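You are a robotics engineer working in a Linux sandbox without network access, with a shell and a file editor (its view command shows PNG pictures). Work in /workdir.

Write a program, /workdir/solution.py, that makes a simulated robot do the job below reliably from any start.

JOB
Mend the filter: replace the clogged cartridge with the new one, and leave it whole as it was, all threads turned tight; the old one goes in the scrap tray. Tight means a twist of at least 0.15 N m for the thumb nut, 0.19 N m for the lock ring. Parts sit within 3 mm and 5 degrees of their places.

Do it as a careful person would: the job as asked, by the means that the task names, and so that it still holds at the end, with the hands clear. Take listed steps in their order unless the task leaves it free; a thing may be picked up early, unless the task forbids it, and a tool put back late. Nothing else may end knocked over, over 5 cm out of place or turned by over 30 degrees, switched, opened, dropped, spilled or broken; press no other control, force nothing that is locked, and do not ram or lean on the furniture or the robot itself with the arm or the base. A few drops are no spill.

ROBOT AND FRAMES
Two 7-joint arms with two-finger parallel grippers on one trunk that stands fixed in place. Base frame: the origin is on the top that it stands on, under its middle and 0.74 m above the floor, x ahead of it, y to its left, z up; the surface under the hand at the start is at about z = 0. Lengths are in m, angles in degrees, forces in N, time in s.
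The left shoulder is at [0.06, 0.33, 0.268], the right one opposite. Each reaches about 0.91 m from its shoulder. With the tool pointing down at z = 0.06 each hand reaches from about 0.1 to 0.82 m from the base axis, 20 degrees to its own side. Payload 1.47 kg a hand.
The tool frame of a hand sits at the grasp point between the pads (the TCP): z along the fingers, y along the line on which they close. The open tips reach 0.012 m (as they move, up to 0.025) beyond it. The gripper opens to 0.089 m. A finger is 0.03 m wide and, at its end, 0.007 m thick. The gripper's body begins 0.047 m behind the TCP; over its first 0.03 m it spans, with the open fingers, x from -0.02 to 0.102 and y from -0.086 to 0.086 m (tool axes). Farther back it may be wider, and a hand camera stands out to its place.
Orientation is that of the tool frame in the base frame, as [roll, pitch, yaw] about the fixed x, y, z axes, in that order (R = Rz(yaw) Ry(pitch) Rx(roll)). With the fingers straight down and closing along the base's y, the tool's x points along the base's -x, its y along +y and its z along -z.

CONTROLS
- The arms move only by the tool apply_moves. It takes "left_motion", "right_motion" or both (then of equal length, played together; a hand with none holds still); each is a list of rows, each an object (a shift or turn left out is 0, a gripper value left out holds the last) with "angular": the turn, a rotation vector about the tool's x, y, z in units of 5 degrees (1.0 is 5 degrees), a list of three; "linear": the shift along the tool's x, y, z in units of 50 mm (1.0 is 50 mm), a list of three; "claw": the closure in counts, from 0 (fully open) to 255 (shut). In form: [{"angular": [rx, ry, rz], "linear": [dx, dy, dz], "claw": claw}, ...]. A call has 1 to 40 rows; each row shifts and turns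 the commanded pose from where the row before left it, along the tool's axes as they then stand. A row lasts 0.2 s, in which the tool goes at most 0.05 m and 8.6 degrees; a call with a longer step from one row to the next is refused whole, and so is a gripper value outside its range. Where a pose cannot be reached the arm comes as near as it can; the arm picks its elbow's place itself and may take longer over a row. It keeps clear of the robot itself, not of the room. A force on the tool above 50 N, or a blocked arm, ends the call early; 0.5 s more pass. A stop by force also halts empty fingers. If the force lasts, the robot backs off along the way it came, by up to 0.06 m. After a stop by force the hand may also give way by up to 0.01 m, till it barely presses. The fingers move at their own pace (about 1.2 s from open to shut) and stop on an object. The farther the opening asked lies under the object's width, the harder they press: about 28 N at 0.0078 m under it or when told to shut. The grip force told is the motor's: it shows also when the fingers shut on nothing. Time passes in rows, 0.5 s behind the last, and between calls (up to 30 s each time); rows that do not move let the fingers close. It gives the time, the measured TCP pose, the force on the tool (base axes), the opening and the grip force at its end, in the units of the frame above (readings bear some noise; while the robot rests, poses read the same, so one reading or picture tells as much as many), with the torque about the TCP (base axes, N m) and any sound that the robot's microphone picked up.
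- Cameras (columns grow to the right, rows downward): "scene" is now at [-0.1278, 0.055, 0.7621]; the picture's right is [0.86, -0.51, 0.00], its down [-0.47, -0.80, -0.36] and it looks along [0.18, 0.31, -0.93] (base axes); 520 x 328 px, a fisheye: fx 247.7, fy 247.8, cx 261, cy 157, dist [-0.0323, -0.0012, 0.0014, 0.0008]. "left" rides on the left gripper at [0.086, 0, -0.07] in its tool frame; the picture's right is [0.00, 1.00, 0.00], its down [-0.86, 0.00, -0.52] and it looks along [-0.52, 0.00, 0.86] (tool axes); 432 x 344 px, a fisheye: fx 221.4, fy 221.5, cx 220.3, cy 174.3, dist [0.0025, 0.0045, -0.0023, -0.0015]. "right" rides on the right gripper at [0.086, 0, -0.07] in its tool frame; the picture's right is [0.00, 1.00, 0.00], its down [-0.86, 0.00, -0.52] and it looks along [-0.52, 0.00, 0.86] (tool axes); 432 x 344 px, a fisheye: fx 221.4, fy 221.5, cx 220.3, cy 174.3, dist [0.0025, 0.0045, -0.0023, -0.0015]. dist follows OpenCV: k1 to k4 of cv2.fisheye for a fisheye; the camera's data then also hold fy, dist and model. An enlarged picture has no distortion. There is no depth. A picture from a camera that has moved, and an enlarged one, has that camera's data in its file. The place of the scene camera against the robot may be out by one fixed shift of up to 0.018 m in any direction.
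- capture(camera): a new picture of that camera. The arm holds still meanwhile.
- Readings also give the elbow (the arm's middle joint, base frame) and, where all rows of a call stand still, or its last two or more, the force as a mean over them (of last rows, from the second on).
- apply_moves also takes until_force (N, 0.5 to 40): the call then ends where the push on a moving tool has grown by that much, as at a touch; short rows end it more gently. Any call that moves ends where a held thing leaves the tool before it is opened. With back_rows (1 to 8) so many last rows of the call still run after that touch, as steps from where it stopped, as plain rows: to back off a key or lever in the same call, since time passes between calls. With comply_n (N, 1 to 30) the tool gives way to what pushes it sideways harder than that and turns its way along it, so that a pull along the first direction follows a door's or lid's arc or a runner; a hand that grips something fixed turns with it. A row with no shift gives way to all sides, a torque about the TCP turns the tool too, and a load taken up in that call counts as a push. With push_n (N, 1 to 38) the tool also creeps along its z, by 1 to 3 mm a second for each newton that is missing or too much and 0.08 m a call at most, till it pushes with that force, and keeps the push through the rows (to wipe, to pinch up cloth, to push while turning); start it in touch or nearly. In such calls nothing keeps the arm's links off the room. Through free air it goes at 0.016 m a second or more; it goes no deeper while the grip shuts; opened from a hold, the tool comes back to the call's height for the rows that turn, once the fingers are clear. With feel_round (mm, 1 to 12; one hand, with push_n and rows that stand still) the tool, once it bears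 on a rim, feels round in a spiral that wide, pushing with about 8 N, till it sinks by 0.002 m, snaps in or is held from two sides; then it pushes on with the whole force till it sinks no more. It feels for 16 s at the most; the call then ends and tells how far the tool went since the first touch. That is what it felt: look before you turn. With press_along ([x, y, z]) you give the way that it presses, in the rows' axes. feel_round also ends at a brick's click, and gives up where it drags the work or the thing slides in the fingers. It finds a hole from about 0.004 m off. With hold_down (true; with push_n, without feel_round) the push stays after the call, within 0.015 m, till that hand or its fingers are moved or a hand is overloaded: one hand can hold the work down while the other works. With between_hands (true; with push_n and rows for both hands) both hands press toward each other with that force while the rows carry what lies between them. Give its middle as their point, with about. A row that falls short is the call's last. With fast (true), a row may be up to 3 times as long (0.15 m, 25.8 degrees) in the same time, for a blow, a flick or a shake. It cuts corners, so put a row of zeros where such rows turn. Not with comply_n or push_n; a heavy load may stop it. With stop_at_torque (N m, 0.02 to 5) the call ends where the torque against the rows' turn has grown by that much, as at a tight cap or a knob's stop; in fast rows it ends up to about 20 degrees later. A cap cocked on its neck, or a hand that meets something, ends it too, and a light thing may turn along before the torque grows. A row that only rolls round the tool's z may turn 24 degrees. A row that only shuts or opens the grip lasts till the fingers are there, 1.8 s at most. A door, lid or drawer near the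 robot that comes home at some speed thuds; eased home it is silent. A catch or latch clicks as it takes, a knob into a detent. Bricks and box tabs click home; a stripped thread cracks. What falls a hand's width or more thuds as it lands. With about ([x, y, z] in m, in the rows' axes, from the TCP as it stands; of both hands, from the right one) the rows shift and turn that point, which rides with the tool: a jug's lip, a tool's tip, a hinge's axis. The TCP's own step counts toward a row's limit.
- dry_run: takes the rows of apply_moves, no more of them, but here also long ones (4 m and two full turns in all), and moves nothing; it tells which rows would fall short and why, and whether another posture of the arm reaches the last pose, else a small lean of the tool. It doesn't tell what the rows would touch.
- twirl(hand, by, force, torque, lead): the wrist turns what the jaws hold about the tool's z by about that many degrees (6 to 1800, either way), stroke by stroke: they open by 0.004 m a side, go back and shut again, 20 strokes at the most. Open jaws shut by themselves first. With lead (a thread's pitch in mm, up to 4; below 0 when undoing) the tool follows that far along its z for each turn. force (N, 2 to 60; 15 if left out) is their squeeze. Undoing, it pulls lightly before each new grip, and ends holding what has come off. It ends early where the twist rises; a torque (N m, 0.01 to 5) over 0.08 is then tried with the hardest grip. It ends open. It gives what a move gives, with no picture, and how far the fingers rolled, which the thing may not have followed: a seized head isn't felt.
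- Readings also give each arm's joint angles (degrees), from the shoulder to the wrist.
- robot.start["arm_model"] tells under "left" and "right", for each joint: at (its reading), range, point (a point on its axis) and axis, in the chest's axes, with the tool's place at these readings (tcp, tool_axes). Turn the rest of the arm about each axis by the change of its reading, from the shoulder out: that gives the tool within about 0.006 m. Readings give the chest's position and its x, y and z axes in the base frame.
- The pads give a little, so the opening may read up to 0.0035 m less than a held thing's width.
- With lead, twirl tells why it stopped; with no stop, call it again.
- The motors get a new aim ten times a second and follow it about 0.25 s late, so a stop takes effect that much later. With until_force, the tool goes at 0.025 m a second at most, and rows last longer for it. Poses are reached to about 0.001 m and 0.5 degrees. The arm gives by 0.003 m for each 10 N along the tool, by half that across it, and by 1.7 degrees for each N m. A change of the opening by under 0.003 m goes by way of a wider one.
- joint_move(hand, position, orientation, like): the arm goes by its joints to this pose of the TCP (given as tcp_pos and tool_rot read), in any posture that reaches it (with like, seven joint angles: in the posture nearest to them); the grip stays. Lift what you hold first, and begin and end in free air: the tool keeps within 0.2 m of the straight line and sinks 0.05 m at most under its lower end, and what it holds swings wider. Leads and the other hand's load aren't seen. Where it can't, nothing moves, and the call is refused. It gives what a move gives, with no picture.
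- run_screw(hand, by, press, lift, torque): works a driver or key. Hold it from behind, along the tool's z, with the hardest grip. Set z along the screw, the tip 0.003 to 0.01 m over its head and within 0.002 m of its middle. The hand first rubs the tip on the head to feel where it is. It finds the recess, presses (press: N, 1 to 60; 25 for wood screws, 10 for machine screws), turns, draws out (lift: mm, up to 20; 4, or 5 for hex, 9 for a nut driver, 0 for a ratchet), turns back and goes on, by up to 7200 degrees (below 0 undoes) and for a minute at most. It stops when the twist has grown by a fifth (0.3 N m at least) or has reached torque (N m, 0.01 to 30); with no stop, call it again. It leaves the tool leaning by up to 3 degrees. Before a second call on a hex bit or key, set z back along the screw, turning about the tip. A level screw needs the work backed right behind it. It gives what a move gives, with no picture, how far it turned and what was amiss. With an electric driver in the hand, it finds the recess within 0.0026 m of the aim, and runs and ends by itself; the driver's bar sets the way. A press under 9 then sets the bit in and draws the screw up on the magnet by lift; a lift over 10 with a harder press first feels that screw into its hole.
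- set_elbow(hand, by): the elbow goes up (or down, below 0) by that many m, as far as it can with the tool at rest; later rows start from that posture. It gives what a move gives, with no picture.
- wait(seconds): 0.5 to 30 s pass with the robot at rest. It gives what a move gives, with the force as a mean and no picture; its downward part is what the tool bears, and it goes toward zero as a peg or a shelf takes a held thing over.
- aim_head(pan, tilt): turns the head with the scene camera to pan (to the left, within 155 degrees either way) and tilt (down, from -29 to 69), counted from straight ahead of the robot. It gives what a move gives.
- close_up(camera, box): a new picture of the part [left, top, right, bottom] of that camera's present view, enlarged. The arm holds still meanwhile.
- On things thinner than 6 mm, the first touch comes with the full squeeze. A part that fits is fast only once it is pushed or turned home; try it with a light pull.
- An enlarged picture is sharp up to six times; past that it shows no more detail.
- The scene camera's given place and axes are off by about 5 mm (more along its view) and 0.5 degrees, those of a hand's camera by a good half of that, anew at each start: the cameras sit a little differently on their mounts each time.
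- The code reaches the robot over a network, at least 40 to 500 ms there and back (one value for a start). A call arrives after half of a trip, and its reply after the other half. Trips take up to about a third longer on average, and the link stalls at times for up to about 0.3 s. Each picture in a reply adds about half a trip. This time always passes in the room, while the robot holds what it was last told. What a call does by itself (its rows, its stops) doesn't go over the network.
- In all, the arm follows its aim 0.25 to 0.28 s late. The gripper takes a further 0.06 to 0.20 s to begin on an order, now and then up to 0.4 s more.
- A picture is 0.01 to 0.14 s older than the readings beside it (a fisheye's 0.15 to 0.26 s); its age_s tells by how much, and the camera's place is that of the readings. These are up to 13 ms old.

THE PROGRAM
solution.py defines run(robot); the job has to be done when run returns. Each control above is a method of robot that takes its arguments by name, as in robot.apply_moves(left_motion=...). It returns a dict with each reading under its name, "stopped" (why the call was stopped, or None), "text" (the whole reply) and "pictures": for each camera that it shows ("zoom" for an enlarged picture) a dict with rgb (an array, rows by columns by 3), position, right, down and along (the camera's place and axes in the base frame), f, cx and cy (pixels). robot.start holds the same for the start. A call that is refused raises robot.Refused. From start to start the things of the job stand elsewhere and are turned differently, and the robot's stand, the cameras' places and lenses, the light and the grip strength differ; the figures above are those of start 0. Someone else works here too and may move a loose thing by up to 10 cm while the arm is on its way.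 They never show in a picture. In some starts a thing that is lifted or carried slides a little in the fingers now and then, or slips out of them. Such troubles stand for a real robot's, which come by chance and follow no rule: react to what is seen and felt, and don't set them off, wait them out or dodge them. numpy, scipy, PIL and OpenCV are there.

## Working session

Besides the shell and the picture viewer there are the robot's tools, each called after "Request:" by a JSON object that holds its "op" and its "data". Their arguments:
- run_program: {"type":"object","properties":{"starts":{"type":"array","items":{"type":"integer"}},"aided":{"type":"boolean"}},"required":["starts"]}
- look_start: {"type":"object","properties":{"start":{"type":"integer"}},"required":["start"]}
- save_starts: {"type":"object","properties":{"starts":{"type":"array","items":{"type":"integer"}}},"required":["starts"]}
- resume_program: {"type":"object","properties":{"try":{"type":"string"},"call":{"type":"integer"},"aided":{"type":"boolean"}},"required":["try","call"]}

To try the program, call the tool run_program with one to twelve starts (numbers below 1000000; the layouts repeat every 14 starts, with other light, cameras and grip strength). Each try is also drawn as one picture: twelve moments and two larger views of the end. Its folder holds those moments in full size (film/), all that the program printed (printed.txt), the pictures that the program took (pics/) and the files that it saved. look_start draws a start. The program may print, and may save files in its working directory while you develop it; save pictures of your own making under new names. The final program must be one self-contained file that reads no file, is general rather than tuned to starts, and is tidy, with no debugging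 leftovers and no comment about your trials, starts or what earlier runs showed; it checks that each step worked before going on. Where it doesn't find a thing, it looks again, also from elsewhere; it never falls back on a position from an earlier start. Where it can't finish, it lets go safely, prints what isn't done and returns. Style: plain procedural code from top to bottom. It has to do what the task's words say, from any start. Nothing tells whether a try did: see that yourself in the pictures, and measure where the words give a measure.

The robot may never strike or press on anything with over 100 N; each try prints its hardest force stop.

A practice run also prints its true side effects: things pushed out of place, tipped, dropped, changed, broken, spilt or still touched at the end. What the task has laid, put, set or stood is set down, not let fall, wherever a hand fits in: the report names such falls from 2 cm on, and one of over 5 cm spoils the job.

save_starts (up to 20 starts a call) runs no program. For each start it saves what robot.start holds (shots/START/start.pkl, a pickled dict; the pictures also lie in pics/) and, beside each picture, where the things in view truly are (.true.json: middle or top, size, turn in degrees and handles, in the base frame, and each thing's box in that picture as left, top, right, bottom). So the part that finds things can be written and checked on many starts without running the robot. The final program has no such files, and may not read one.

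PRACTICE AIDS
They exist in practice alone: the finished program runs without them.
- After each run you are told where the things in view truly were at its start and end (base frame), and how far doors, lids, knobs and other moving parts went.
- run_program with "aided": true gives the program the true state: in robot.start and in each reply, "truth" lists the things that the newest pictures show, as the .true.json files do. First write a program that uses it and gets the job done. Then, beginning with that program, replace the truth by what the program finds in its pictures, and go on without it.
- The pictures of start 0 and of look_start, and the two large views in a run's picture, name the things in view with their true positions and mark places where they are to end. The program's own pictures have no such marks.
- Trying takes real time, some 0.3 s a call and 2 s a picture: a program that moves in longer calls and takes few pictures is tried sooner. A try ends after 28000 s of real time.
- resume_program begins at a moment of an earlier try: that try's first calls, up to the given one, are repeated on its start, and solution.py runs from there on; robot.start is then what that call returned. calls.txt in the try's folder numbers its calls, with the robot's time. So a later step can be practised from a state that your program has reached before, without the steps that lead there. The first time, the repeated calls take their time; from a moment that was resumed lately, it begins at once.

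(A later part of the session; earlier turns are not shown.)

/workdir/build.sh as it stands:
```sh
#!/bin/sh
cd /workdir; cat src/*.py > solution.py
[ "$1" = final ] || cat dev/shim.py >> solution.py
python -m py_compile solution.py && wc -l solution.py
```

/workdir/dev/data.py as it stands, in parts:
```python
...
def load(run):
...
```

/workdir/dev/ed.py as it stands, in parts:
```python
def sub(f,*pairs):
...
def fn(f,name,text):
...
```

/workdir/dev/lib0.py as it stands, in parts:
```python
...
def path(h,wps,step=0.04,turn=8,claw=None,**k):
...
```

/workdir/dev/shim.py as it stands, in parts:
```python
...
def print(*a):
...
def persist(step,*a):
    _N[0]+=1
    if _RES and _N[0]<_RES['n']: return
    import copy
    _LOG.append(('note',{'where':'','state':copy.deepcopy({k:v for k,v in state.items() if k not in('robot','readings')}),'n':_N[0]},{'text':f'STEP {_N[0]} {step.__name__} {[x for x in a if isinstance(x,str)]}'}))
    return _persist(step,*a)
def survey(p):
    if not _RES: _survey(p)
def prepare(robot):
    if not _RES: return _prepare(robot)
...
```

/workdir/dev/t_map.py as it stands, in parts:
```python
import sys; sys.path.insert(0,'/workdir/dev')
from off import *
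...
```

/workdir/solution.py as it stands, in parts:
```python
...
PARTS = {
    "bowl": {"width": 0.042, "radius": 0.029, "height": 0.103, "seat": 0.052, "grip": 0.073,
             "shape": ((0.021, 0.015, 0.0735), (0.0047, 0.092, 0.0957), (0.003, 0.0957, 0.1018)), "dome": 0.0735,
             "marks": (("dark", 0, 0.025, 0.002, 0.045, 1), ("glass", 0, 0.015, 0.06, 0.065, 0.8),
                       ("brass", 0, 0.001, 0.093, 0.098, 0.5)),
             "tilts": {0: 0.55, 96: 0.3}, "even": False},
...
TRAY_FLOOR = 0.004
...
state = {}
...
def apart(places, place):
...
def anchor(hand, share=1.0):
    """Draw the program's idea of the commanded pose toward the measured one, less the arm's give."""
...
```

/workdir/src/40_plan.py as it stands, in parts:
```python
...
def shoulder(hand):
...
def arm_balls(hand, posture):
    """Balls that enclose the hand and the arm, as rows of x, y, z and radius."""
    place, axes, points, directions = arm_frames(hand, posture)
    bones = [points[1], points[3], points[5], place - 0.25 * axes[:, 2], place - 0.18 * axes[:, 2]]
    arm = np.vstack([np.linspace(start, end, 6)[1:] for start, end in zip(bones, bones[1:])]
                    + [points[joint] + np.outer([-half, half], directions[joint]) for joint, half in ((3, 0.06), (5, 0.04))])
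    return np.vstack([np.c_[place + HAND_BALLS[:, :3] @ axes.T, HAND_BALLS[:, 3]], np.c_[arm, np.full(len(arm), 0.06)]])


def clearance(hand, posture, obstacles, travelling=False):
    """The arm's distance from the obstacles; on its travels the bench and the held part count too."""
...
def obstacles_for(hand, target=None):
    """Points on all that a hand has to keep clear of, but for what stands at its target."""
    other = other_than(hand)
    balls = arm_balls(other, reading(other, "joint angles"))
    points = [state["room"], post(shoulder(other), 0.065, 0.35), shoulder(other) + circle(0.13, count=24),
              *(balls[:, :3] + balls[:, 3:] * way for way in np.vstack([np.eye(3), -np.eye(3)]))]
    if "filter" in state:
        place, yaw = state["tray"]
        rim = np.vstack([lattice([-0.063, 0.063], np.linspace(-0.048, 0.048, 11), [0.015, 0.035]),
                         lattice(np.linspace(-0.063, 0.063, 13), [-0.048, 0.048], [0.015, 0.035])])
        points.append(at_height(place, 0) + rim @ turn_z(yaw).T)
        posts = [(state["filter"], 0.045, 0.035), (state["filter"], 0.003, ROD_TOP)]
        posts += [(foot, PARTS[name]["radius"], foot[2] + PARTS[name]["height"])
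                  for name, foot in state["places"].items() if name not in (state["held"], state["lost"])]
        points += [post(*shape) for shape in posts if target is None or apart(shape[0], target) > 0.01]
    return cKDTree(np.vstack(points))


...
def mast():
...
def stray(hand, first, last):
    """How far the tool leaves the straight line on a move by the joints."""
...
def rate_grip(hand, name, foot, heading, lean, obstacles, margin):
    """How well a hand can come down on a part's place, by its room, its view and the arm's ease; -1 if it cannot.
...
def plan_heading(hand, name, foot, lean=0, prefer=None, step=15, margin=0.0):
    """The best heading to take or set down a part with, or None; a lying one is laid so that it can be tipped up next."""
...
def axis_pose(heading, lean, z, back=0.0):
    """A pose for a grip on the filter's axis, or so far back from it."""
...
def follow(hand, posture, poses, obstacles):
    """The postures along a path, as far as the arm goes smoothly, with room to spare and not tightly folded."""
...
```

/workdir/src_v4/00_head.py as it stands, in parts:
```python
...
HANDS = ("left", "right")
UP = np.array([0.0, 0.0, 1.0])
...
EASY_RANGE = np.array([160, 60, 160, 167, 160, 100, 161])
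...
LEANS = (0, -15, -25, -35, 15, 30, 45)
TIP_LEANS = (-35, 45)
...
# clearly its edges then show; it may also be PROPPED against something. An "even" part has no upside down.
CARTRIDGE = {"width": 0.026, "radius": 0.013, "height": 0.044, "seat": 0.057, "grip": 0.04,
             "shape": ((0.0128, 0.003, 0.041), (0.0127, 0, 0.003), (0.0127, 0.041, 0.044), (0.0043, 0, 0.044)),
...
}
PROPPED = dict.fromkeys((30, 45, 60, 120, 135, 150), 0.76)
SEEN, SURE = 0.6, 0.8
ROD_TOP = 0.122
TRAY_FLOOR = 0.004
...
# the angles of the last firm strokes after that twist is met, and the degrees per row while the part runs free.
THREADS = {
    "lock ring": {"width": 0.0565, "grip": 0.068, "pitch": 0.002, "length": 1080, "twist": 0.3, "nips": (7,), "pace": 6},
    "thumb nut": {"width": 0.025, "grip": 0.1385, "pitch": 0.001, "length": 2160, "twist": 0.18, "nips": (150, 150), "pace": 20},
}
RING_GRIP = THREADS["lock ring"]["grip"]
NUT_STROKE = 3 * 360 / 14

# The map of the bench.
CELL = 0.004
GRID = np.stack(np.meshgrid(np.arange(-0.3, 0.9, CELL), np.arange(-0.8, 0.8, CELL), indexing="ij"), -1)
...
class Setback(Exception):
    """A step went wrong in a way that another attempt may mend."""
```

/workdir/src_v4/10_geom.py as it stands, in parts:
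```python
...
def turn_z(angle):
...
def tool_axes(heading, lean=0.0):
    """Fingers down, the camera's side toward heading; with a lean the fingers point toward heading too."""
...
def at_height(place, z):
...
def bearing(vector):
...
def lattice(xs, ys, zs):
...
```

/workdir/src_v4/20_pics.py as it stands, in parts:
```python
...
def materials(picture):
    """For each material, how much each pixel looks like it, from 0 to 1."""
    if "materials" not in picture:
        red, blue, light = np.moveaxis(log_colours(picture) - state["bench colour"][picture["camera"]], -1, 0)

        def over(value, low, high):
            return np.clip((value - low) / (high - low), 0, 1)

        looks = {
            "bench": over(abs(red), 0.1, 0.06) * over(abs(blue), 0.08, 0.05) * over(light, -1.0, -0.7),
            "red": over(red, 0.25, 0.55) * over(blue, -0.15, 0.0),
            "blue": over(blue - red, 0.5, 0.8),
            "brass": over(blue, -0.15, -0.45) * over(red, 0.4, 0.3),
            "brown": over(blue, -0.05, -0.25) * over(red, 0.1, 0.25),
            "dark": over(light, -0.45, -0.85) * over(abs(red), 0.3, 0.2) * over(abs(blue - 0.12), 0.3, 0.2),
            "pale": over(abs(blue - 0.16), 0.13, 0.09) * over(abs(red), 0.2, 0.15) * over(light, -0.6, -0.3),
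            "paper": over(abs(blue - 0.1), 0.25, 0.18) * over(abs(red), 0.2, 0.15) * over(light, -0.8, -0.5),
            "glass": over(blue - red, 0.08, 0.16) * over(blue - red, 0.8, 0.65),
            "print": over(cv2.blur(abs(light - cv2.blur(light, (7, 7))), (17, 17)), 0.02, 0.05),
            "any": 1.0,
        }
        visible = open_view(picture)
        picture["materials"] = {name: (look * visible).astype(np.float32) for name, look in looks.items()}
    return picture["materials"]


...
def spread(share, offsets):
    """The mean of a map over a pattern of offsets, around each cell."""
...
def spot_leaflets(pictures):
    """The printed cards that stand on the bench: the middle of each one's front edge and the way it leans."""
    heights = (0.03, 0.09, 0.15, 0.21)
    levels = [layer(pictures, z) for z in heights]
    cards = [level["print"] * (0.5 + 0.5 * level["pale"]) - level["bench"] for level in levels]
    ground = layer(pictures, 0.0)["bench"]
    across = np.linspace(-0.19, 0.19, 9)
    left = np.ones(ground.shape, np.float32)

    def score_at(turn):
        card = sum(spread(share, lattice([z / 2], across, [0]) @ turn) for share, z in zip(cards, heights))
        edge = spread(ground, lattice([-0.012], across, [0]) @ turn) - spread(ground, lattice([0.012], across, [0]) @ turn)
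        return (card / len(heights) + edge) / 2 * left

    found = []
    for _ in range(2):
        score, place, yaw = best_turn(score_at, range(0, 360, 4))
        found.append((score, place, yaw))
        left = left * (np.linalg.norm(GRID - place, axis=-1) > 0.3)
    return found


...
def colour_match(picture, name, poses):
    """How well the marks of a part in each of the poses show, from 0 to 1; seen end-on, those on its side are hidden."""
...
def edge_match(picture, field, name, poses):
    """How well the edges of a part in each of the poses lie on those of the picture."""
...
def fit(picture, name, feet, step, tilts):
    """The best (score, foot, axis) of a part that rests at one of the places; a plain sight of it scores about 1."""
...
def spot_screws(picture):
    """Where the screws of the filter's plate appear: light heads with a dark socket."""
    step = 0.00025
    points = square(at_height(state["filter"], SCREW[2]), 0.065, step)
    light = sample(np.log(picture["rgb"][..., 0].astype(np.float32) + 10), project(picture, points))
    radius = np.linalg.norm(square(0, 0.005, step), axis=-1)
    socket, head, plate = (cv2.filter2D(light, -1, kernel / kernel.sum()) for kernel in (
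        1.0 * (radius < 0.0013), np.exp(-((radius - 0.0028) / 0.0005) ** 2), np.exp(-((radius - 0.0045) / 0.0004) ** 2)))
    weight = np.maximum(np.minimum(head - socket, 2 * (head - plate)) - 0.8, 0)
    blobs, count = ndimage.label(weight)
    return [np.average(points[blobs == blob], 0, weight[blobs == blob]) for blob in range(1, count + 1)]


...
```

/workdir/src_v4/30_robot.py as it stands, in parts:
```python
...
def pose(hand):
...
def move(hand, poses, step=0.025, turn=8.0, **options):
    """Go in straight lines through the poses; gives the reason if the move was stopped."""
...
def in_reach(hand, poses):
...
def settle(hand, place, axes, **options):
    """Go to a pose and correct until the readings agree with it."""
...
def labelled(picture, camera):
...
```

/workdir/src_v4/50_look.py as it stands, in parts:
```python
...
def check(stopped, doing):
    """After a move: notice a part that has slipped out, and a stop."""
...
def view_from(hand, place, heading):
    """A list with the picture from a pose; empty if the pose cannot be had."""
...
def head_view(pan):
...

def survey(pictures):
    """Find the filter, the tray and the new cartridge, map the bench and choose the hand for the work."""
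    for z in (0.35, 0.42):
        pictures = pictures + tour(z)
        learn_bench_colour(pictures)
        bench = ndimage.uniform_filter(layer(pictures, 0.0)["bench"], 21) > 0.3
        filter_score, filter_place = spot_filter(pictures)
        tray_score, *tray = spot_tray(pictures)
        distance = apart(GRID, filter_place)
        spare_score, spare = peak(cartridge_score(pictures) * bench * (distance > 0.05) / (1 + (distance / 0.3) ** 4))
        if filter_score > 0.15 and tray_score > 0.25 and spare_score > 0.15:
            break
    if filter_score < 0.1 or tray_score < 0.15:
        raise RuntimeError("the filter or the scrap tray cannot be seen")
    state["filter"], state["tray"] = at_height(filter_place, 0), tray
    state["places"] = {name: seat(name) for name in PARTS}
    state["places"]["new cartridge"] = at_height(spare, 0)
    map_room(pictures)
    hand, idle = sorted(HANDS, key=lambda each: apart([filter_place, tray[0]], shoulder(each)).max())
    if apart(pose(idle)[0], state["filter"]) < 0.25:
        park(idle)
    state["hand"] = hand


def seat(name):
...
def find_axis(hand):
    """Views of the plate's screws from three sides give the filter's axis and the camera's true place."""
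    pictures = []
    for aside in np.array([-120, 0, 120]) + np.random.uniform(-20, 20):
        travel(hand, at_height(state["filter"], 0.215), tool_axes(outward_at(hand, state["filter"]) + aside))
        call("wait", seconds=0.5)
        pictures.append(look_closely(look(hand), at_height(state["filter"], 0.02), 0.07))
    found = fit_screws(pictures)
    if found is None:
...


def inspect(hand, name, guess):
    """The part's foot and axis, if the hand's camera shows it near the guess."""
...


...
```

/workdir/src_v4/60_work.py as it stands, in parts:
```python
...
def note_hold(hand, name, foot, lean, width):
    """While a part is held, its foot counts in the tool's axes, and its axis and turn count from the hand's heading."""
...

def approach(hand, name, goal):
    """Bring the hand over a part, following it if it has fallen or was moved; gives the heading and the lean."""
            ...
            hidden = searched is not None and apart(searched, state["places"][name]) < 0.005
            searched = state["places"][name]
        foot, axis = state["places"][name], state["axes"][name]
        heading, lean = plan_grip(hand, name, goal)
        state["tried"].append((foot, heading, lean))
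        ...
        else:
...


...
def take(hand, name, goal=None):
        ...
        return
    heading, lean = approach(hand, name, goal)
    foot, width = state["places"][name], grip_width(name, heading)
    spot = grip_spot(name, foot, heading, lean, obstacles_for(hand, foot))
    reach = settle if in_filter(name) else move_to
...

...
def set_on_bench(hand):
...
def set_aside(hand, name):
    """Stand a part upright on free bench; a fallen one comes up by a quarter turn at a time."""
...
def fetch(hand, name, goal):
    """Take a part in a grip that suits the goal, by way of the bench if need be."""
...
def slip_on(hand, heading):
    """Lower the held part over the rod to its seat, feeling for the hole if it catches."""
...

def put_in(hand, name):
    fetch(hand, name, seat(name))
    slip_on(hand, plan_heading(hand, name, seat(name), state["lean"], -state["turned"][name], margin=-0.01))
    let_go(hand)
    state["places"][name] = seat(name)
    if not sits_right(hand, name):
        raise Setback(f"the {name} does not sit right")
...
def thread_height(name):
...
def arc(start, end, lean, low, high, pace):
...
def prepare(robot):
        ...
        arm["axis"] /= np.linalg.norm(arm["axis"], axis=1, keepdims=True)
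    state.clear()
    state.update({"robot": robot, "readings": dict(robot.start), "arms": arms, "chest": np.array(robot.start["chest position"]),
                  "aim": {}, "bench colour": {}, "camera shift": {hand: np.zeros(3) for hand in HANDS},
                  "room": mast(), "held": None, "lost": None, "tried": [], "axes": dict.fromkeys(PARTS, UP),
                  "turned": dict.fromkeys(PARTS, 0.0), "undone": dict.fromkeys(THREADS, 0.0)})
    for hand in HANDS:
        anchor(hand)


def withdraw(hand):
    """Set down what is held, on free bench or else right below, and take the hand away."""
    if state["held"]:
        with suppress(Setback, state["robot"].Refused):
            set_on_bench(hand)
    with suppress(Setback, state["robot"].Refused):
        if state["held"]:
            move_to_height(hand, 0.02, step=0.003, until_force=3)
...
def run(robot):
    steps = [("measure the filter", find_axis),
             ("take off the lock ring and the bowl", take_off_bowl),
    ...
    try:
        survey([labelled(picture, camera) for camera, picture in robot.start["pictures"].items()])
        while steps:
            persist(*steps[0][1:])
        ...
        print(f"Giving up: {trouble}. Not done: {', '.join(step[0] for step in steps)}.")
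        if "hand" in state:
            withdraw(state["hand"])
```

View /workdir/runs/037_start165/film.png

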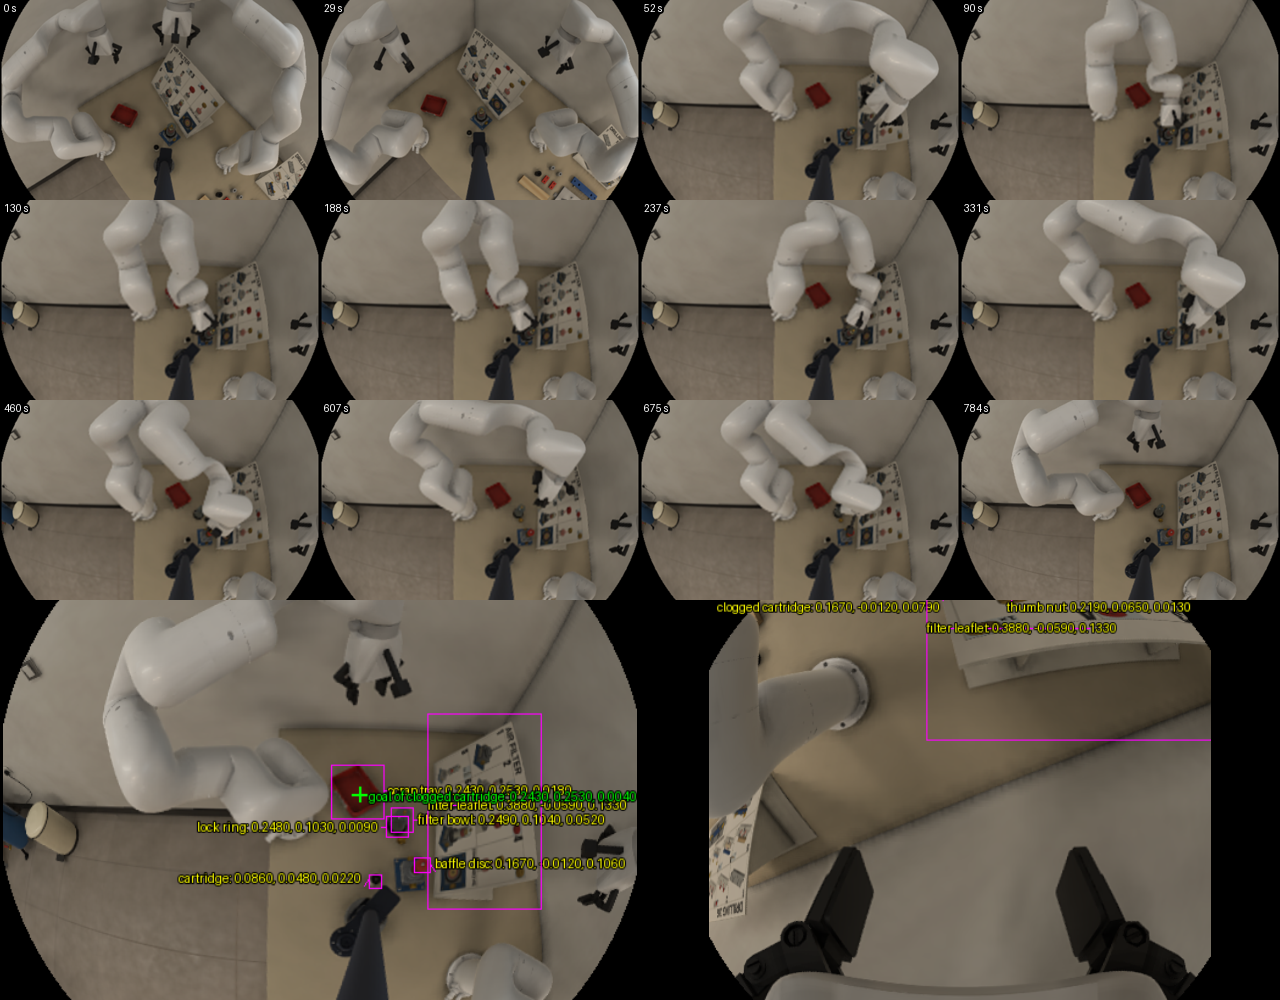

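```bash
cd /workdir; cat > /tmp/e.py <<'EOF'
import sys; sys.path.insert(0,'/workdir/dev')
from ed import *
sub('60_work.py',
('''def approach(hand, name, goal):''','''def make_room(hand, name):
    """Move away any taller part that a strayed one has come to rest close to."""
    for other, foot in list(state["places"].items()):
        height = PARTS[other]["height"]
        if foot[2] < TRAY_FLOOR / 2 and height > PARTS[name]["height"] and apart(foot, state["places"][name]) < 0.025 + height / 2:
            set_aside(hand, other)


def approach(hand, name, goal):'''),
('''            searched = state["places"][name]
''','''            searched = state["places"][name]
        make_room(hand, name)
'''),
('''        return
    heading, lean = approach(hand, name, goal)
''','''        return
    if state["held"]:
        set_on_bench(hand)
    heading, lean = approach(hand, name, goal)
'''))
EOF
python /tmp/e.py; cat dev/mkresume.py; python dev/mkresume.py 037_start165 4; python dev/trace.py 037_start165 538 546 | cut -c1-150; tail -c 600 solution.py | cut -c1-300
```

```text
import sys,pickle,zlib,base64,os
L=pickle.load(open(f'runs/{sys.argv[1]}/log.pkl','rb')); c=0
for n,k,r in L:
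    c+=n not in('note','start') or r.get('text','').startswith('REFUSED')
    if k.get('n')==int(sys.argv[2]):
        os.system('./build.sh'); b=base64.b64encode(zlib.compress(pickle.dumps({'n':k['n'],'state':k['state']})))
        open('solution.py','a').write(f'import zlib as _z,base64 as _b\n_RES=_pk.loads(_z.decompress(_b.b64decode({b!r})))\n'); print('call',c,r['text'],'t',t); break
    t=r.get('t',locals().get('t'))
1574 solution.py
call 208 STEP 4 undo_nut [] t 388.9
292 539 aside/set_on_bench/set_down/travel p167.5,-12.2,184.5 y5 F1,0,-0 Tz0.01 w28.6 heard: thud
293 540 _bench/set_down/travel/set_opening p167.3,-12.3,185.4 y5 F-0,0,0 Tz0.04 w15.6
     PRINT INJECT thumb nut 4 0.0
294 542 /set_down/travel/check/set_opening p167.3,-12.3,185.3 y5 F-0,0,0 Tz-0.02 w42.7
     PRINT Trying again: the thumb nut slipped out of the fingers.
295 544 avel/travel/move_to_height/move_to p167.2,-11.4,284.3 y5 F0,0,-1 Tz-0.01 w42.7
296 546 vel/travel/move_joints/move_joints p167.6,-12.3,299.8 y-73 F-0,-1,0 Tz0.01 w42.7
ce6ZtuOVc22HeuabTvWNdt2rGu23VjVbJ+Odc22HeuabTvWNdt2rGq27VjXbNuxrtm2Y12zbce6ZtuNVc22Haua7bBa12zbsa7ZtmNds23HumbbjlXNthsrm20/1jXbdqxqtu1Y12zbsa7ZtmNls23Hmub5qzfktm/rWZ3tw7Gq2bZjVbNtx7pm2451zbYdq5ptO1Y223asa7btWNds27Gu2bZjZbNtx8pm2451zbYd65ptO9Y123asa7btWNVs27Gu2bZjXbNtx6pm2451zbYdK5ttO1Y223Zss80222yzz
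```

```bash
cd /workdir; cat >> solution.py <<'EOF'
_RES['state'].update(lost='thumb nut',aim={}); _RES['state']['places']['thumb nut']=np.array([.167,-.012,0]); _RES['state']['undone']['thumb nut']=2160
_p2=prepare
def prepare(robot):
    _p2(robot); anchor('left'); anchor('right')
EOF
```

```text
(no output)
```

Request:
{"op": "resume_program", "data": {"try": "037_start165", "call": 294, "aided": true}}

```text
start 165: the program ran to its end; ended at 1717 s after 622 calls; force stops 0; side effects: none; picture: runs/038_start165/film.png
truly, at the start (base frame, m): cartridge middle [0.086, 0.048, 0.022], turned -67.0 degrees; baffle disc middle [0.168, -0.012, 0.106], turned -135.0 degrees; filter bowl middle [0.168, -0.012, 0.104], turned -135.0 degrees; thumb nut middle [0.168, -0.012, 0.118], turned -135.0 degrees; lock ring middle [0.168, -0.012, 0.053], turned -135.0 degrees; clogged cartridge middle [0.168, -0.012, 0.079], turned -135.0 degrees; scrap tray top [0.243, 0.253, 0.004], turned -106.0 degrees; filter leaflet middle [0.388, -0.059, 0.133], turned -144.0 degrees; scrap tray middle [0.243, 0.253, 0.018], turned -106.0 degrees
truly, at the end (base frame, m): cartridge middle [0.168, -0.013, 0.079], turned -65.0 degrees; baffle disc middle [0.168, -0.012, 0.106], turned -135.0 degrees; filter bowl middle [0.168, -0.012, 0.104], turned 118.0 degrees; thumb nut middle [0.168, -0.012, 0.118], turned -14.0 degrees; lock ring middle [0.168, -0.012, 0.052], turned 37.0 degrees; clogged cartridge middle [0.244, 0.264, 0.026], turned -60.0 degrees; scrap tray top [0.243, 0.253, 0.004], turned -106.0 degrees; scrap tray middle [0.243, 0.253, 0.018], turned -106.0 degrees; filter leaflet middle [0.388, -0.059, 0.133], turned -144.0 degrees
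709.5 Trying again: the arm finds no way to its goal.
731.4 Trying again: the thumb nut is not where it was set down.
878.2 Trying again: the thumb nut is not where it was set down.
926.9 Trying again: the arm finds no way to its goal.
1716.6 The filter is mended.
```

```bash
cd /workdir; cat > /tmp/e.py <<'EOF'
import sys; sys.path.insert(0,'/workdir/dev')
from ed import *
fn('50_look.py','tour','''
def tour():
    """Pictures of the whole bench from both hands and the head, each time from another height."""
    z = TOUR_HEIGHTS[state["tours"] % len(TOUR_HEIGHTS)]
    state["tours"] += 1
    pictures = view_from("left", [0.28, 0.3, z], 140)
    pictures += view_from("right", [0.27, -0.08, z], 170) + view_from("right", [0.27, -0.08, z], 45) + head_view(-45)
    pictures += view_from("right", [0.28, -0.3, z], 110) + head_view(0) + view_from("left", [0.28, 0.3, z], -110)
    pictures += view_from("left", [0.27, 0.08, z], -170) + view_from("left", [0.27, 0.08, z], -45) + head_view(45)
    return pictures
''')
sub('50_look.py',
('def survey(pictures):','def survey():'),
('''    for z in (0.35, 0.42):
        pictures = pictures + tour(z)
''','''    state.update(room=mast(), places={})
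    pictures = state["first pictures"]
    for _ in range(2):
        pictures = pictures + tour()
'''),
('raise RuntimeError("the filter or the scrap tray cannot be seen")','raise Setback("the filter or the scrap tray cannot be seen")'),
('''def inspect(hand, name, guess):''','''def find_things(_):
    survey()
    find_axis(state["hand"])


def inspect(hand, name, guess):'''))
sub('40_plan.py',('    if "filter" in state:\n','    if state["places"]:\n'))
sub('00_head.py',('''# The map of the bench.
''','''# The heights from which the hands look over the bench, and the map of it.
TOUR_HEIGHTS = (0.35, 0.42, 0.38)
'''))
sub('60_work.py',
('''    state.clear()
    state.update({"robot": robot, "readings": dict(robot.start), "arms": arms, "chest": np.array(robot.start["chest position"]),
                  "aim": {}, "bench colour": {}, "camera shift": {hand: np.zeros(3) for hand in HANDS},
                  "room": mast(), "held": None, "lost": None, "tried": [], "axes": dict.fromkeys(PARTS, UP),
                  "turned": dict.fromkeys(PARTS, 0.0), "undone": dict.fromkeys(THREADS, 0.0)})
''','''    state.clear()
    state.update({
        "robot": robot, "readings": dict(robot.start), "arms": arms, "chest": np.array(robot.start["chest position"]),
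        "hand": HANDS[0], "aim": {}, "held": None, "lost": None, "tried": [],
        "tours": 0, "bench colour": {}, "camera shift": {hand: np.zeros(3) for hand in HANDS},
        "axes": dict.fromkeys(PARTS, UP), "turned": dict.fromkeys(PARTS, 0.0), "undone": dict.fromkeys(THREADS, 0.0),
    })
    state["first pictures"] = [labelled(picture, camera) for camera, picture in robot.start["pictures"].items()]
'''),
('("measure the filter", find_axis)','("find the filter, the tray and the new cartridge", find_things)'),
('''        survey([labelled(picture, camera) for camera, picture in robot.start["pictures"].items()])
''',''),
('''        if "hand" in state:
            withdraw(state["hand"])''','''        withdraw(state["hand"])'''),
('''def put_in(hand, name):
    fetch(hand, name, seat(name))
    slip_on(hand, plan_heading(hand, name, seat(name), state["lean"], -state["turned"][name], margin=-0.01))
''','''def put_in(hand, name):
    """Put a part on its seat, turned as it first was if the hand has room for that."""
    fetch(hand, name, seat(name))
    heading = plan_heading(hand, name, seat(name), state["lean"], -state["turned"][name], 360, 0.005)
    slip_on(hand, plan_heading(hand, name, seat(name), state["lean"]) if heading is None else heading)
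'''))
EOF
python /tmp/e.py; awk 'length>120 {print FILENAME":"FNR": "$0}' src/*.py
```

```text
src/00_head.py:56:                   "marks": (("brass", 0, 0.008, 0.009, 0.01, 1),), "tilts": {0: 0.75, 90: 0.62, 180: 0.6}, "even": False},
src/00_head.py:60:     "old cartridge": dict(CARTRIDGE, marks=(("brown", 0.008, 0.007, 0.007, 0.037, 1), ("dark", 0, 0.009, 0.002, 0.042, 0.5))),
src/00_head.py:61:     "new cartridge": dict(CARTRIDGE, marks=(("paper", 0.008, 0.007, 0.007, 0.037, 1), ("dark", 0, 0.009, 0.002, 0.042, 0.5))),
src/00_head.py:72:     "lock ring": {"width": 0.0565, "grip": 0.068, "pitch": 0.002, "length": 1080, "twist": 0.3, "nips": (7,), "pace": 6},
src/00_head.py:73:     "thumb nut": {"width": 0.025, "grip": 0.1385, "pitch": 0.001, "length": 2160, "twist": 0.18, "nips": (150, 150), "pace": 20},
src/20_pics.py:157:         edge = spread(ground, lattice([-0.012], across, [0]) @ turn) - spread(ground, lattice([0.012], across, [0]) @ turn)
src/20_pics.py:177:     """The edge points that a part shows at an angle to its axis (from its middle, x facing the camera), and their directions."""
src/20_pics.py:214:     """How well the marks of a part in each of the poses show, from 0 to 1; seen end-on, those on its side are hidden."""
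src/20_pics.py:229:         pixels, ahead = (project(picture, poses[some, None, :3] + (points + step * directions) @ axes[some]) for step in (0, 0.0002))
src/20_pics.py:240:         scores = edge_match(picture, field, name, poses) * np.minimum(0.25 + 1.5 * colour_match(picture, name, poses), 1)
src/20_pics.py:269:     """The (score, foot, axis) of a part near the guess, from an enlarged picture: standing, else lying, else propped."""
src/20_pics.py:289:         1.0 * (radius < 0.0013), np.exp(-((radius - 0.0028) / 0.0005) ** 2), np.exp(-((radius - 0.0045) / 0.0004) ** 2)))
src/20_pics.py:310:     fit = min((least_squares(misses, [*state["filter"][:2] * 1000, yaw, 0, 0, 0], loss="soft_l1") for yaw in range(0, 180, 30)),
src/30_robot.py:43:             rows.append({"linear": ((goal - place) @ axes / count / 0.05).tolist(), "angular": (swing / count / 5).tolist()})
src/40_plan.py:42:     seed = np.array([state["arms"][hand]["axis"][0, 2] * bearing(place - 0.25 * axes[:, 2] - shoulder(hand)), -15, 0, 150, 0, 0, 0])
src/40_plan.py:55:                     + [points[joint] + np.outer([-half, half], directions[joint]) for joint, half in ((3, 0.06), (5, 0.04))])
src/40_plan.py:124:     return min(clearance(hand, first + share * (last - first), obstacles, True) - share * (1 - share) * stray(hand, first, last) / 2
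src/40_plan.py:125:                for first, last in zip(postures, postures[1:]) for share in np.linspace(0, 1, int(abs(last - first).max() / 6) + 5))
src/40_plan.py:135:     """Ways to a pose, the best first: the room on it, the height to rise to, the postures to pass and the height to arrive at."""
src/40_plan.py:201:     """Where to take a part: a little off its middle if the fingers lack room there, and a lying bowl beyond its ring."""
src/40_plan.py:232:     """The best heading to take or set down a part with, or None; a lying one is laid so that it can be tipped up next."""
src/40_plan.py:241:             score += max(min(rate_grip(hand, name, foot, along + flip + roll, TIP_LEANS[0], obstacles, 0.008) for roll in (-8, 8))
src/40_plan.py:272:     return [axis_pose(heading, lean, z, back) for z, back in ((0.19, 0.065), (0.14, 0.06), (0.09, 0.055), (RING_GRIP, 0))]
src/40_plan.py:280:         if clearance(hand, posture, obstacles) < 0.015 or abs(posture - before).max() > 25 or (abs(posture) > EASY_RANGE).any():
src/40_plan.py:297:             sides = [follow(hand, postures[-1], [axis_pose(middle + way * angle, lean, RING_GRIP) for angle in range(5, 46, 5)],
src/50_look.py:18:     """Go through the postures to a pose, in hops so short that the arm keeps to the planned way; False if one is refused."""
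src/50_look.py:178:     """Where in a view a lost part may be: on the bench as it was mapped, close to the filter or the mast, or in the tray."""
src/50_look.py:204:         doubtful = apart(foot, state["filter"]) < 0.05 or (name == "baffle disc" and apart(foot, state["tray"][0]) < 0.1)
src/50_look.py:231:         pictures += view_from(hand, at_height((place + state["filter"]) / 2, 0.32), bearing(place - state["filter"]) + aside)
src/60_work.py:32:     lean, tipped = max(((lean, end * tool_axes(0, lean) @ (axis @ now)) for lean in LEANS for end in ends), key=lambda way: way[1][2])
src/60_work.py:42:         if foot[2] < TRAY_FLOOR / 2 and height > PARTS[name]["height"] and apart(foot, state["places"][name]) < 0.025 + height / 2:
src/60_work.py:86:         stopped = move(hand, [(place + 0.003 * UP, axes), (place + 0.012 * UP, turn_z(30) @ axes)], 0.002, 2, until_force=20)
src/60_work.py:303:     check(settle(hand, *axis_pose(middle, 0, thread_height("thumb nut")), step=0.005, until_force=6), "reaching for the nut")
src/60_work.py:312:         note_hold(hand, name, at_height(state["filter"], pose(hand)[0][2] - PARTS[name]["grip"]), 0, PARTS[name]["width"])
src/60_work.py:336:         if in_reach(hand, entry + arc(middle, middle - half, lean, z, z, 12) + arc(middle - half, middle + half, lean, z, z, 12)):
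src/60_work.py:371:     arms = {hand: {name: np.array(value, float) for name, value in robot.start["arm_model"][hand].items()} for hand in HANDS}
```

```bash
cd /workdir; cat > /tmp/e.py <<'EOF'
import sys; sys.path.insert(0,'/workdir/dev')
from ed import *
s=open('src/00_head.py').read()
a=s.index('CARTRIDGE = {'); b=s.index('PROPPED =')
s=s[:a]+'''END_CAPS = ("dark", 0, 0.009, 0.002, 0.042, 0.5)
CARTRIDGE = {
    "width": 0.026, "radius": 0.013, "height": 0.044, "seat": 0.057, "grip": 0.04, "even": True,
    "shape": ((0.0128, 0.003, 0.041), (0.0127, 0, 0.003), (0.0127, 0.041, 0.044), (0.0043, 0, 0.044)),
    "tilts": {0: 0.72, 90: 0.68},
}
PARTS = {
    "bowl": {
        "width": 0.042, "radius": 0.029, "height": 0.103, "seat": 0.052, "grip": 0.073, "even": False,
        "shape": ((0.021, 0.015, 0.0735), (0.0047, 0.092, 0.0957), (0.003, 0.0957, 0.1018)), "dome": 0.0735,
        "marks": (("dark", 0, 0.025, 0.002, 0.045, 1), ("glass", 0, 0.015, 0.06, 0.065, 0.8),
                  ("brass", 0, 0.001, 0.093, 0.098, 0.5)),
        "tilts": {0: 0.55, 96: 0.3},
    },
    "thumb nut": {
        "width": 0.025, "radius": 0.013, "height": 0.015, "seat": 0.111, "grip": 0.0275, "even": False,
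        "shape": ((0.012, 0.0046, 0.0146), (0.0067, 0, 0.0046), (0.0032, 0, 0.015)),
        "marks": (("brass", 0, 0.008, 0.009, 0.01, 1),),
        "tilts": {0: 0.75, 90: 0.62, 180: 0.6},
    },
    "baffle disc": {
        "width": 0.032, "radius": 0.016, "height": 0.01, "seat": 0.101, "grip": 0.026, "even": True,
        "shape": ((0.0155, 0, 0.01), (0.0045, 0, 0.01)),
        "marks": (("red", 0, 0.011, 0.005, 0.005, 1),),
        "tilts": {0: 0.75, 90: 0.7},
    },
    "old cartridge": dict(CARTRIDGE, marks=(("brown", 0.008, 0.007, 0.007, 0.037, 1), END_CAPS)),
    "new cartridge": dict(CARTRIDGE, marks=(("paper", 0.008, 0.007, 0.007, 0.037, 1), END_CAPS)),
}
'''+s[b:]
a=s.index('THREADS = {'); b=s.index('RING_GRIP =')
s=s[:a]+'''THREADS = {
    "lock ring": {"width": 0.0565, "grip": 0.068, "pitch": 0.002, "length": 1080,
                  "twist": 0.3, "nips": (7,), "pace": 6},
    "thumb nut": {"width": 0.025, "grip": 0.1385, "pitch": 0.001, "length": 2160,
                  "twist": 0.18, "nips": (150, 150), "pace": 20},
}
'''+s[b:]
s=s.replace('''SEEN, SURE = 0.6, 0.8
ROD_TOP''','''
# The scores at which a part counts as seen, and as seen beyond doubt.
SEEN, SURE = 0.6, 0.8

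# The heights of the filter's rod and of the tray's floor, and the place of a screw in a corner of the filter's plate.
ROD_TOP''')
open('src/00_head.py','w').write(s)
sub('20_pics.py',
('''        edge = spread(ground, lattice([-0.012], across, [0]) @ turn) - spread(ground, lattice([0.012], across, [0]) @ turn)
        return (card / len(heights) + edge) / 2 * left
''','''        before, behind = (spread(ground, lattice([x], across, [0]) @ turn) for x in (-0.012, 0.012))
        return (card / len(heights) + before - behind) / 2 * unsearched
'''),
('    left = np.ones(ground.shape, np.float32)','    unsearched = np.ones(ground.shape, np.float32)'),
('        left = left * (np.linalg.norm(GRID - place, axis=-1) > 0.3)','        unsearched[apart(GRID, place) <= 0.3] = 0'),
('"""The edge points that a part shows at an angle to its axis (from its middle, x facing the camera), and their directions."""',
 '"""A part\'s edges seen at an angle to its axis: points (from its middle, x facing the camera) and directions."""'),
('"""How well the marks of a part in each of the poses show, from 0 to 1; seen end-on, those on its side are hidden."""',
 '"""How well a part\'s marks show in each of the poses, from 0 to 1; seen end-on, those on its side are hidden."""'),
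('''(points + step * directions) @ axes[some]) for step in (0, 0.0002))''','''(points + step * directions) @ axes[some])
                         for step in (0, 0.0002))'''),
('''        scores = edge_match(picture, field, name, poses) * np.minimum(0.25 + 1.5 * colour_match(picture, name, poses), 1)
''','''        colours = np.minimum(0.25 + 1.5 * colour_match(picture, name, poses), 1)
        scores = edge_match(picture, field, name, poses) * colours
'''),
('near the guess, from an enlarged picture: standing','near the guess, from a close-up: standing'),
('''    socket, head, plate = (cv2.filter2D(light, -1, kernel / kernel.sum()) for kernel in (
        1.0 * (radius < 0.0013), np.exp(-((radius - 0.0028) / 0.0005) ** 2), np.exp(-((radius - 0.0045) / 0.0004) ** 2)))
''','''    kernels = [1.0 * (radius < 0.0013)]
    kernels += [np.exp(-((radius - middle) / width) ** 2) for middle, width in ((0.0028, 0.0005), (0.0045, 0.0004))]
    socket, head, plate = (cv2.filter2D(light, -1, kernel / kernel.sum()) for kernel in kernels)
'''),
('''    fit = min((least_squares(misses, [*state["filter"][:2] * 1000, yaw, 0, 0, 0], loss="soft_l1") for yaw in range(0, 180, 30)),
              key=lambda result: result.cost)
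    if np.percentile(abs(fit.fun), 75) > 2:
        return None
    return at_height(fit.x / 1000, 0), fit.x[3:] / 1000''','''    guesses = [[*state["filter"][:2] * 1000, yaw, 0, 0, 0] for yaw in range(0, 180, 30)]
    best = min((least_squares(misses, guess, loss="soft_l1") for guess in guesses), key=lambda result: result.cost)
    if np.percentile(abs(best.fun), 75) > 2:
        return None
    return at_height(best.x / 1000, 0), best.x[3:] / 1000'''))
sub('30_robot.py',
('''/ 0.05).tolist(), "angular"''','''/ 0.05).tolist(),
                         "angular"'''))
sub('40_plan.py',
('''    seed = np.array([state["arms"][hand]["axis"][0, 2] * bearing(place - 0.25 * axes[:, 2] - shoulder(hand)), -15, 0, 150, 0, 0, 0])
''','''    turn = state["arms"][hand]["axis"][0, 2] * bearing(place - 0.25 * axes[:, 2] - shoulder(hand))
    seed = np.array([turn, -15, 0, 150, 0, 0, 0])
'''),
('''    arm = np.vstack([np.linspace(start, end, 6)[1:] for start, end in zip(bones, bones[1:])]
                    + [points[joint] + np.outer([-half, half], directions[joint]) for joint, half in ((3, 0.06), (5, 0.04))])
''','''    hinges = [points[joint] + np.outer([-half, half], directions[joint]) for joint, half in ((3, 0.06), (5, 0.04))]
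    arm = np.vstack([np.linspace(start, end, 6)[1:] for start, end in zip(bones, bones[1:])] + hinges)
'''),
('''    return min(clearance(hand, first + share * (last - first), obstacles, True) - share * (1 - share) * stray(hand, first, last) / 2
               for first, last in zip(postures, postures[1:]) for share in np.linspace(0, 1, int(abs(last - first).max() / 6) + 5))
''','''    rooms = []
    for first, last in zip(postures, postures[1:]):
        swing = stray(hand, first, last) / 2
        for share in np.linspace(0, 1, int(abs(last - first).max() / 6) + 5):
            rooms.append(clearance(hand, first + share * (last - first), obstacles, True) - share * (1 - share) * swing)
    return min(rooms)
'''),
('"""Ways to a pose, the best first: the room on it, the height to rise to, the postures to pass and the height to arrive at."""',
 '"""Ways to a pose, the best first, as (room, height to rise to, postures to pass, height to arrive at)."""'),
('"""Where to take a part: a little off its middle if the fingers lack room there, and a lying bowl beyond its ring."""',
 '"""Where to take a part: off its middle if the fingers lack room there, and a lying bowl beyond its ring."""'),
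('"""The best heading to take or set down a part with, or None; a lying one is laid so that it can be tipped up next."""',
 '"""The best heading to take or set down a part with, or None; a lying one is laid ready to be tipped up."""'),
('''            score += max(min(rate_grip(hand, name, foot, along + flip + roll, TIP_LEANS[0], obstacles, 0.008) for roll in (-8, 8))
                         for flip in {0, 180 * PARTS[name]["even"]})
''','''            score += max(min(rate_grip(hand, name, foot, along + flip + roll, TIP_LEANS[0], obstacles, 0.008)
                             for roll in (-8, 8)) for flip in {0, 180 * PARTS[name]["even"]})
'''),
('''    return [axis_pose(heading, lean, z, back) for z, back in ((0.19, 0.065), (0.14, 0.06), (0.09, 0.055), (RING_GRIP, 0))]
''','''    stations = ((0.19, 0.065), (0.14, 0.06), (0.09, 0.055), (RING_GRIP, 0))
    return [axis_pose(heading, lean, z, back) for z, back in stations]
'''),
('''        if clearance(hand, posture, obstacles) < 0.015 or abs(posture - before).max() > 25 or (abs(posture) > EASY_RANGE).any():
            break
''','''        if clearance(hand, posture, obstacles) < 0.015:
            break
        if abs(posture - before).max() > 25 or (abs(posture) > EASY_RANGE).any():
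            break
'''),
('''            sides = [follow(hand, postures[-1], [axis_pose(middle + way * angle, lean, RING_GRIP) for angle in range(5, 46, 5)],
                            obstacles) for way in (-1, 1)]
''','''            arcs = [[axis_pose(middle + way * angle, lean, RING_GRIP) for angle in range(5, 46, 5)] for way in (-1, 1)]
            sides = [follow(hand, postures[-1], poses, obstacles) for poses in arcs]
'''))
sub('50_look.py',
('"""Go through the postures to a pose, in hops so short that the arm keeps to the planned way; False if one is refused."""',
 '"""Go through the postures to a pose, in short hops that keep to the planned way; False if one is refused."""'),
('"""Where in a view a lost part may be: on the bench as it was mapped, close to the filter or the mast, or in the tray."""',
 '"""Where in a view a lost part may be: on the free bench, close to the filter or the mast, or in the tray."""'),
('''        doubtful = apart(foot, state["filter"]) < 0.05 or (name == "baffle disc" and apart(foot, state["tray"][0]) < 0.1)
        yield score - 0.25 * doubtful, foot, axis
''','''        by_filter = apart(foot, state["filter"]) < 0.05
        by_tray = name == "baffle disc" and apart(foot, state["tray"][0]) < 0.1
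        yield score - 0.25 * (by_filter or by_tray), foot, axis
'''),
('''    pictures = []
    for aside in (-50, 50):
        pictures += view_from(hand, at_height((place + state["filter"]) / 2, 0.32), bearing(place - state["filter"]) + aside)
''','''    lookout, toward = at_height((place + state["filter"]) / 2, 0.32), bearing(place - state["filter"])
    pictures = view_from(hand, lookout, toward - 50) + view_from(hand, lookout, toward + 50)
'''))
sub('60_work.py',
('''    lean, tipped = max(((lean, end * tool_axes(0, lean) @ (axis @ now)) for lean in LEANS for end in ends), key=lambda way: way[1][2])
''','''    ways = [(lean, end * tool_axes(0, lean) @ (axis @ now)) for lean in LEANS for end in ends]
    lean, tipped = max(ways, key=lambda way: way[1][2])
'''),
('''        height = PARTS[other]["height"]
        if foot[2] < TRAY_FLOOR / 2 and height > PARTS[name]["height"] and apart(foot, state["places"][name]) < 0.025 + height / 2:
''','''        height, distance = PARTS[other]["height"], apart(foot, state["places"][name])
        if foot[2] < TRAY_FLOOR / 2 and height > PARTS[name]["height"] and distance < 0.025 + height / 2:
'''),
('''        stopped = move(hand, [(place + 0.003 * UP, axes), (place + 0.012 * UP, turn_z(30) @ axes)], 0.002, 2, until_force=20)
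''','''        twist = [(place + 0.003 * UP, axes), (place + 0.012 * UP, turn_z(30) @ axes)]
        stopped = move(hand, twist, step=0.002, turn=2, until_force=20)
'''),
('''    check(settle(hand, *axis_pose(middle, 0, thread_height("thumb nut")), step=0.005, until_force=6), "reaching for the nut")
''','''    grip = axis_pose(middle, 0, thread_height("thumb nut"))
    check(settle(hand, *grip, step=0.005, until_force=6), "reaching for the nut")
'''),
('''        note_hold(hand, name, at_height(state["filter"], pose(hand)[0][2] - PARTS[name]["grip"]), 0, PARTS[name]["width"])
''','''        foot = at_height(state["filter"], pose(hand)[0][2] - PARTS[name]["grip"])
        note_hold(hand, name, foot, 0, PARTS[name]["width"])
'''),
('''        if in_reach(hand, entry + arc(middle, middle - half, lean, z, z, 12) + arc(middle - half, middle + half, lean, z, z, 12)):
''','''        sweep = arc(middle, middle - half, lean, z, z, 12) + arc(middle - half, middle + half, lean, z, z, 12)
        if in_reach(hand, entry + sweep):
'''),
('''    arms = {hand: {name: np.array(value, float) for name, value in robot.start["arm_model"][hand].items()} for hand in HANDS}
''','''    model = robot.start["arm_model"]
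    arms = {hand: {name: np.array(value, float) for name, value in model[hand].items()} for hand in HANDS}
'''))
s=open('dev/shim.py').read().replace('''def survey(p):
    if not _RES: _survey(p)
''','').replace("if k not in('robot','readings')","if k not in('robot','readings','first pictures')")
open('dev/shim.py','w').write(s)
EOF
python /tmp/e.py; awk 'length>120 {print FILENAME":"FNR": "$0}' src/*.py; ./build.sh; python - <<'EOF'
import ast,re,glob,builtins
s=''.join(open(f).read() for f in sorted(glob.glob('/workdir/src/*.py'))); t=ast.parse(s)
names=[n.id for n in ast.walk(t) if isinstance(n,ast.Name) and isinstance(n.ctx,ast.Load)]
defs=[n.name for n in t.body if isinstance(n,(ast.FunctionDef,ast.ClassDef))]+[x.id for n in t.body if isinstance(n,ast.Assign) for x in ast.walk(n.targets[0]) if isinstance(x,ast.Name)]+[(a.asname or a.name) for n in t.body if isinstance(n,(ast.Import,ast.ImportFrom)) for a in n.names]
print('unused',[d for d in defs if d not in names])
for f in t.body:
    if isinstance(f,ast.FunctionDef):
        st={n.id for n in ast.walk(f) if isinstance(n,ast.Name) and isinstance(n.ctx,ast.Store)}|{a.arg for a in ast.walk(f) if isinstance(a,ast.arg)}|{n.name for n in ast.walk(f) if isinstance(n,(ast.FunctionDef,ast.ExceptHandler)) and n is not f and n.name}
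        ld={n.id for n in ast.walk(f) if isinstance(n,ast.Name) and isinstance(n.ctx,ast.Load)}
        u=st-ld-{'_'}; m=ld-st-set(defs)-set(dir(builtins)); sh=st&set(defs)
        if u or m or sh: print(f.name,u,m,sh)
EOF
python - <<'EOF'
import pickle,glob,numpy as np
o={}
for f in sorted(glob.glob('/workdir/runs/0[23]*/log.pkl')):
    s=int(f.split('start')[1].split('/')[0])
    if s in o: continue
    L=pickle.load(open(f,'rb')); g=[r['left_gripper_force'] for n,k,r in L if 'stop_at_torque' in k]
    if g: o[s]=round(float(np.median(g)),1)
print(sorted((v,k) for k,v in o.items())[:12],len(o))
EOF
```

```text
1621 solution.py
unused ['run']
materials set() set() {'look'}
[(25.6, 15), (25.6, 70), (25.6, 142), (25.7, 14), (26.7, 1), (26.8, 110), (27.1, 34), (27.2, 35), (27.2, 43), (27.3, 45), (27.3, 123), (27.4, 0)] 95
```

```bash
cd /workdir; sed -i 's/{name: (look \* visible).astype(np.float32) for name, look in looks.items()}/{name: (share * visible).astype(np.float32) for name, share in looks.items()}/' src/20_pics.py; ./build.sh
```

```text
1621 solution.py
```

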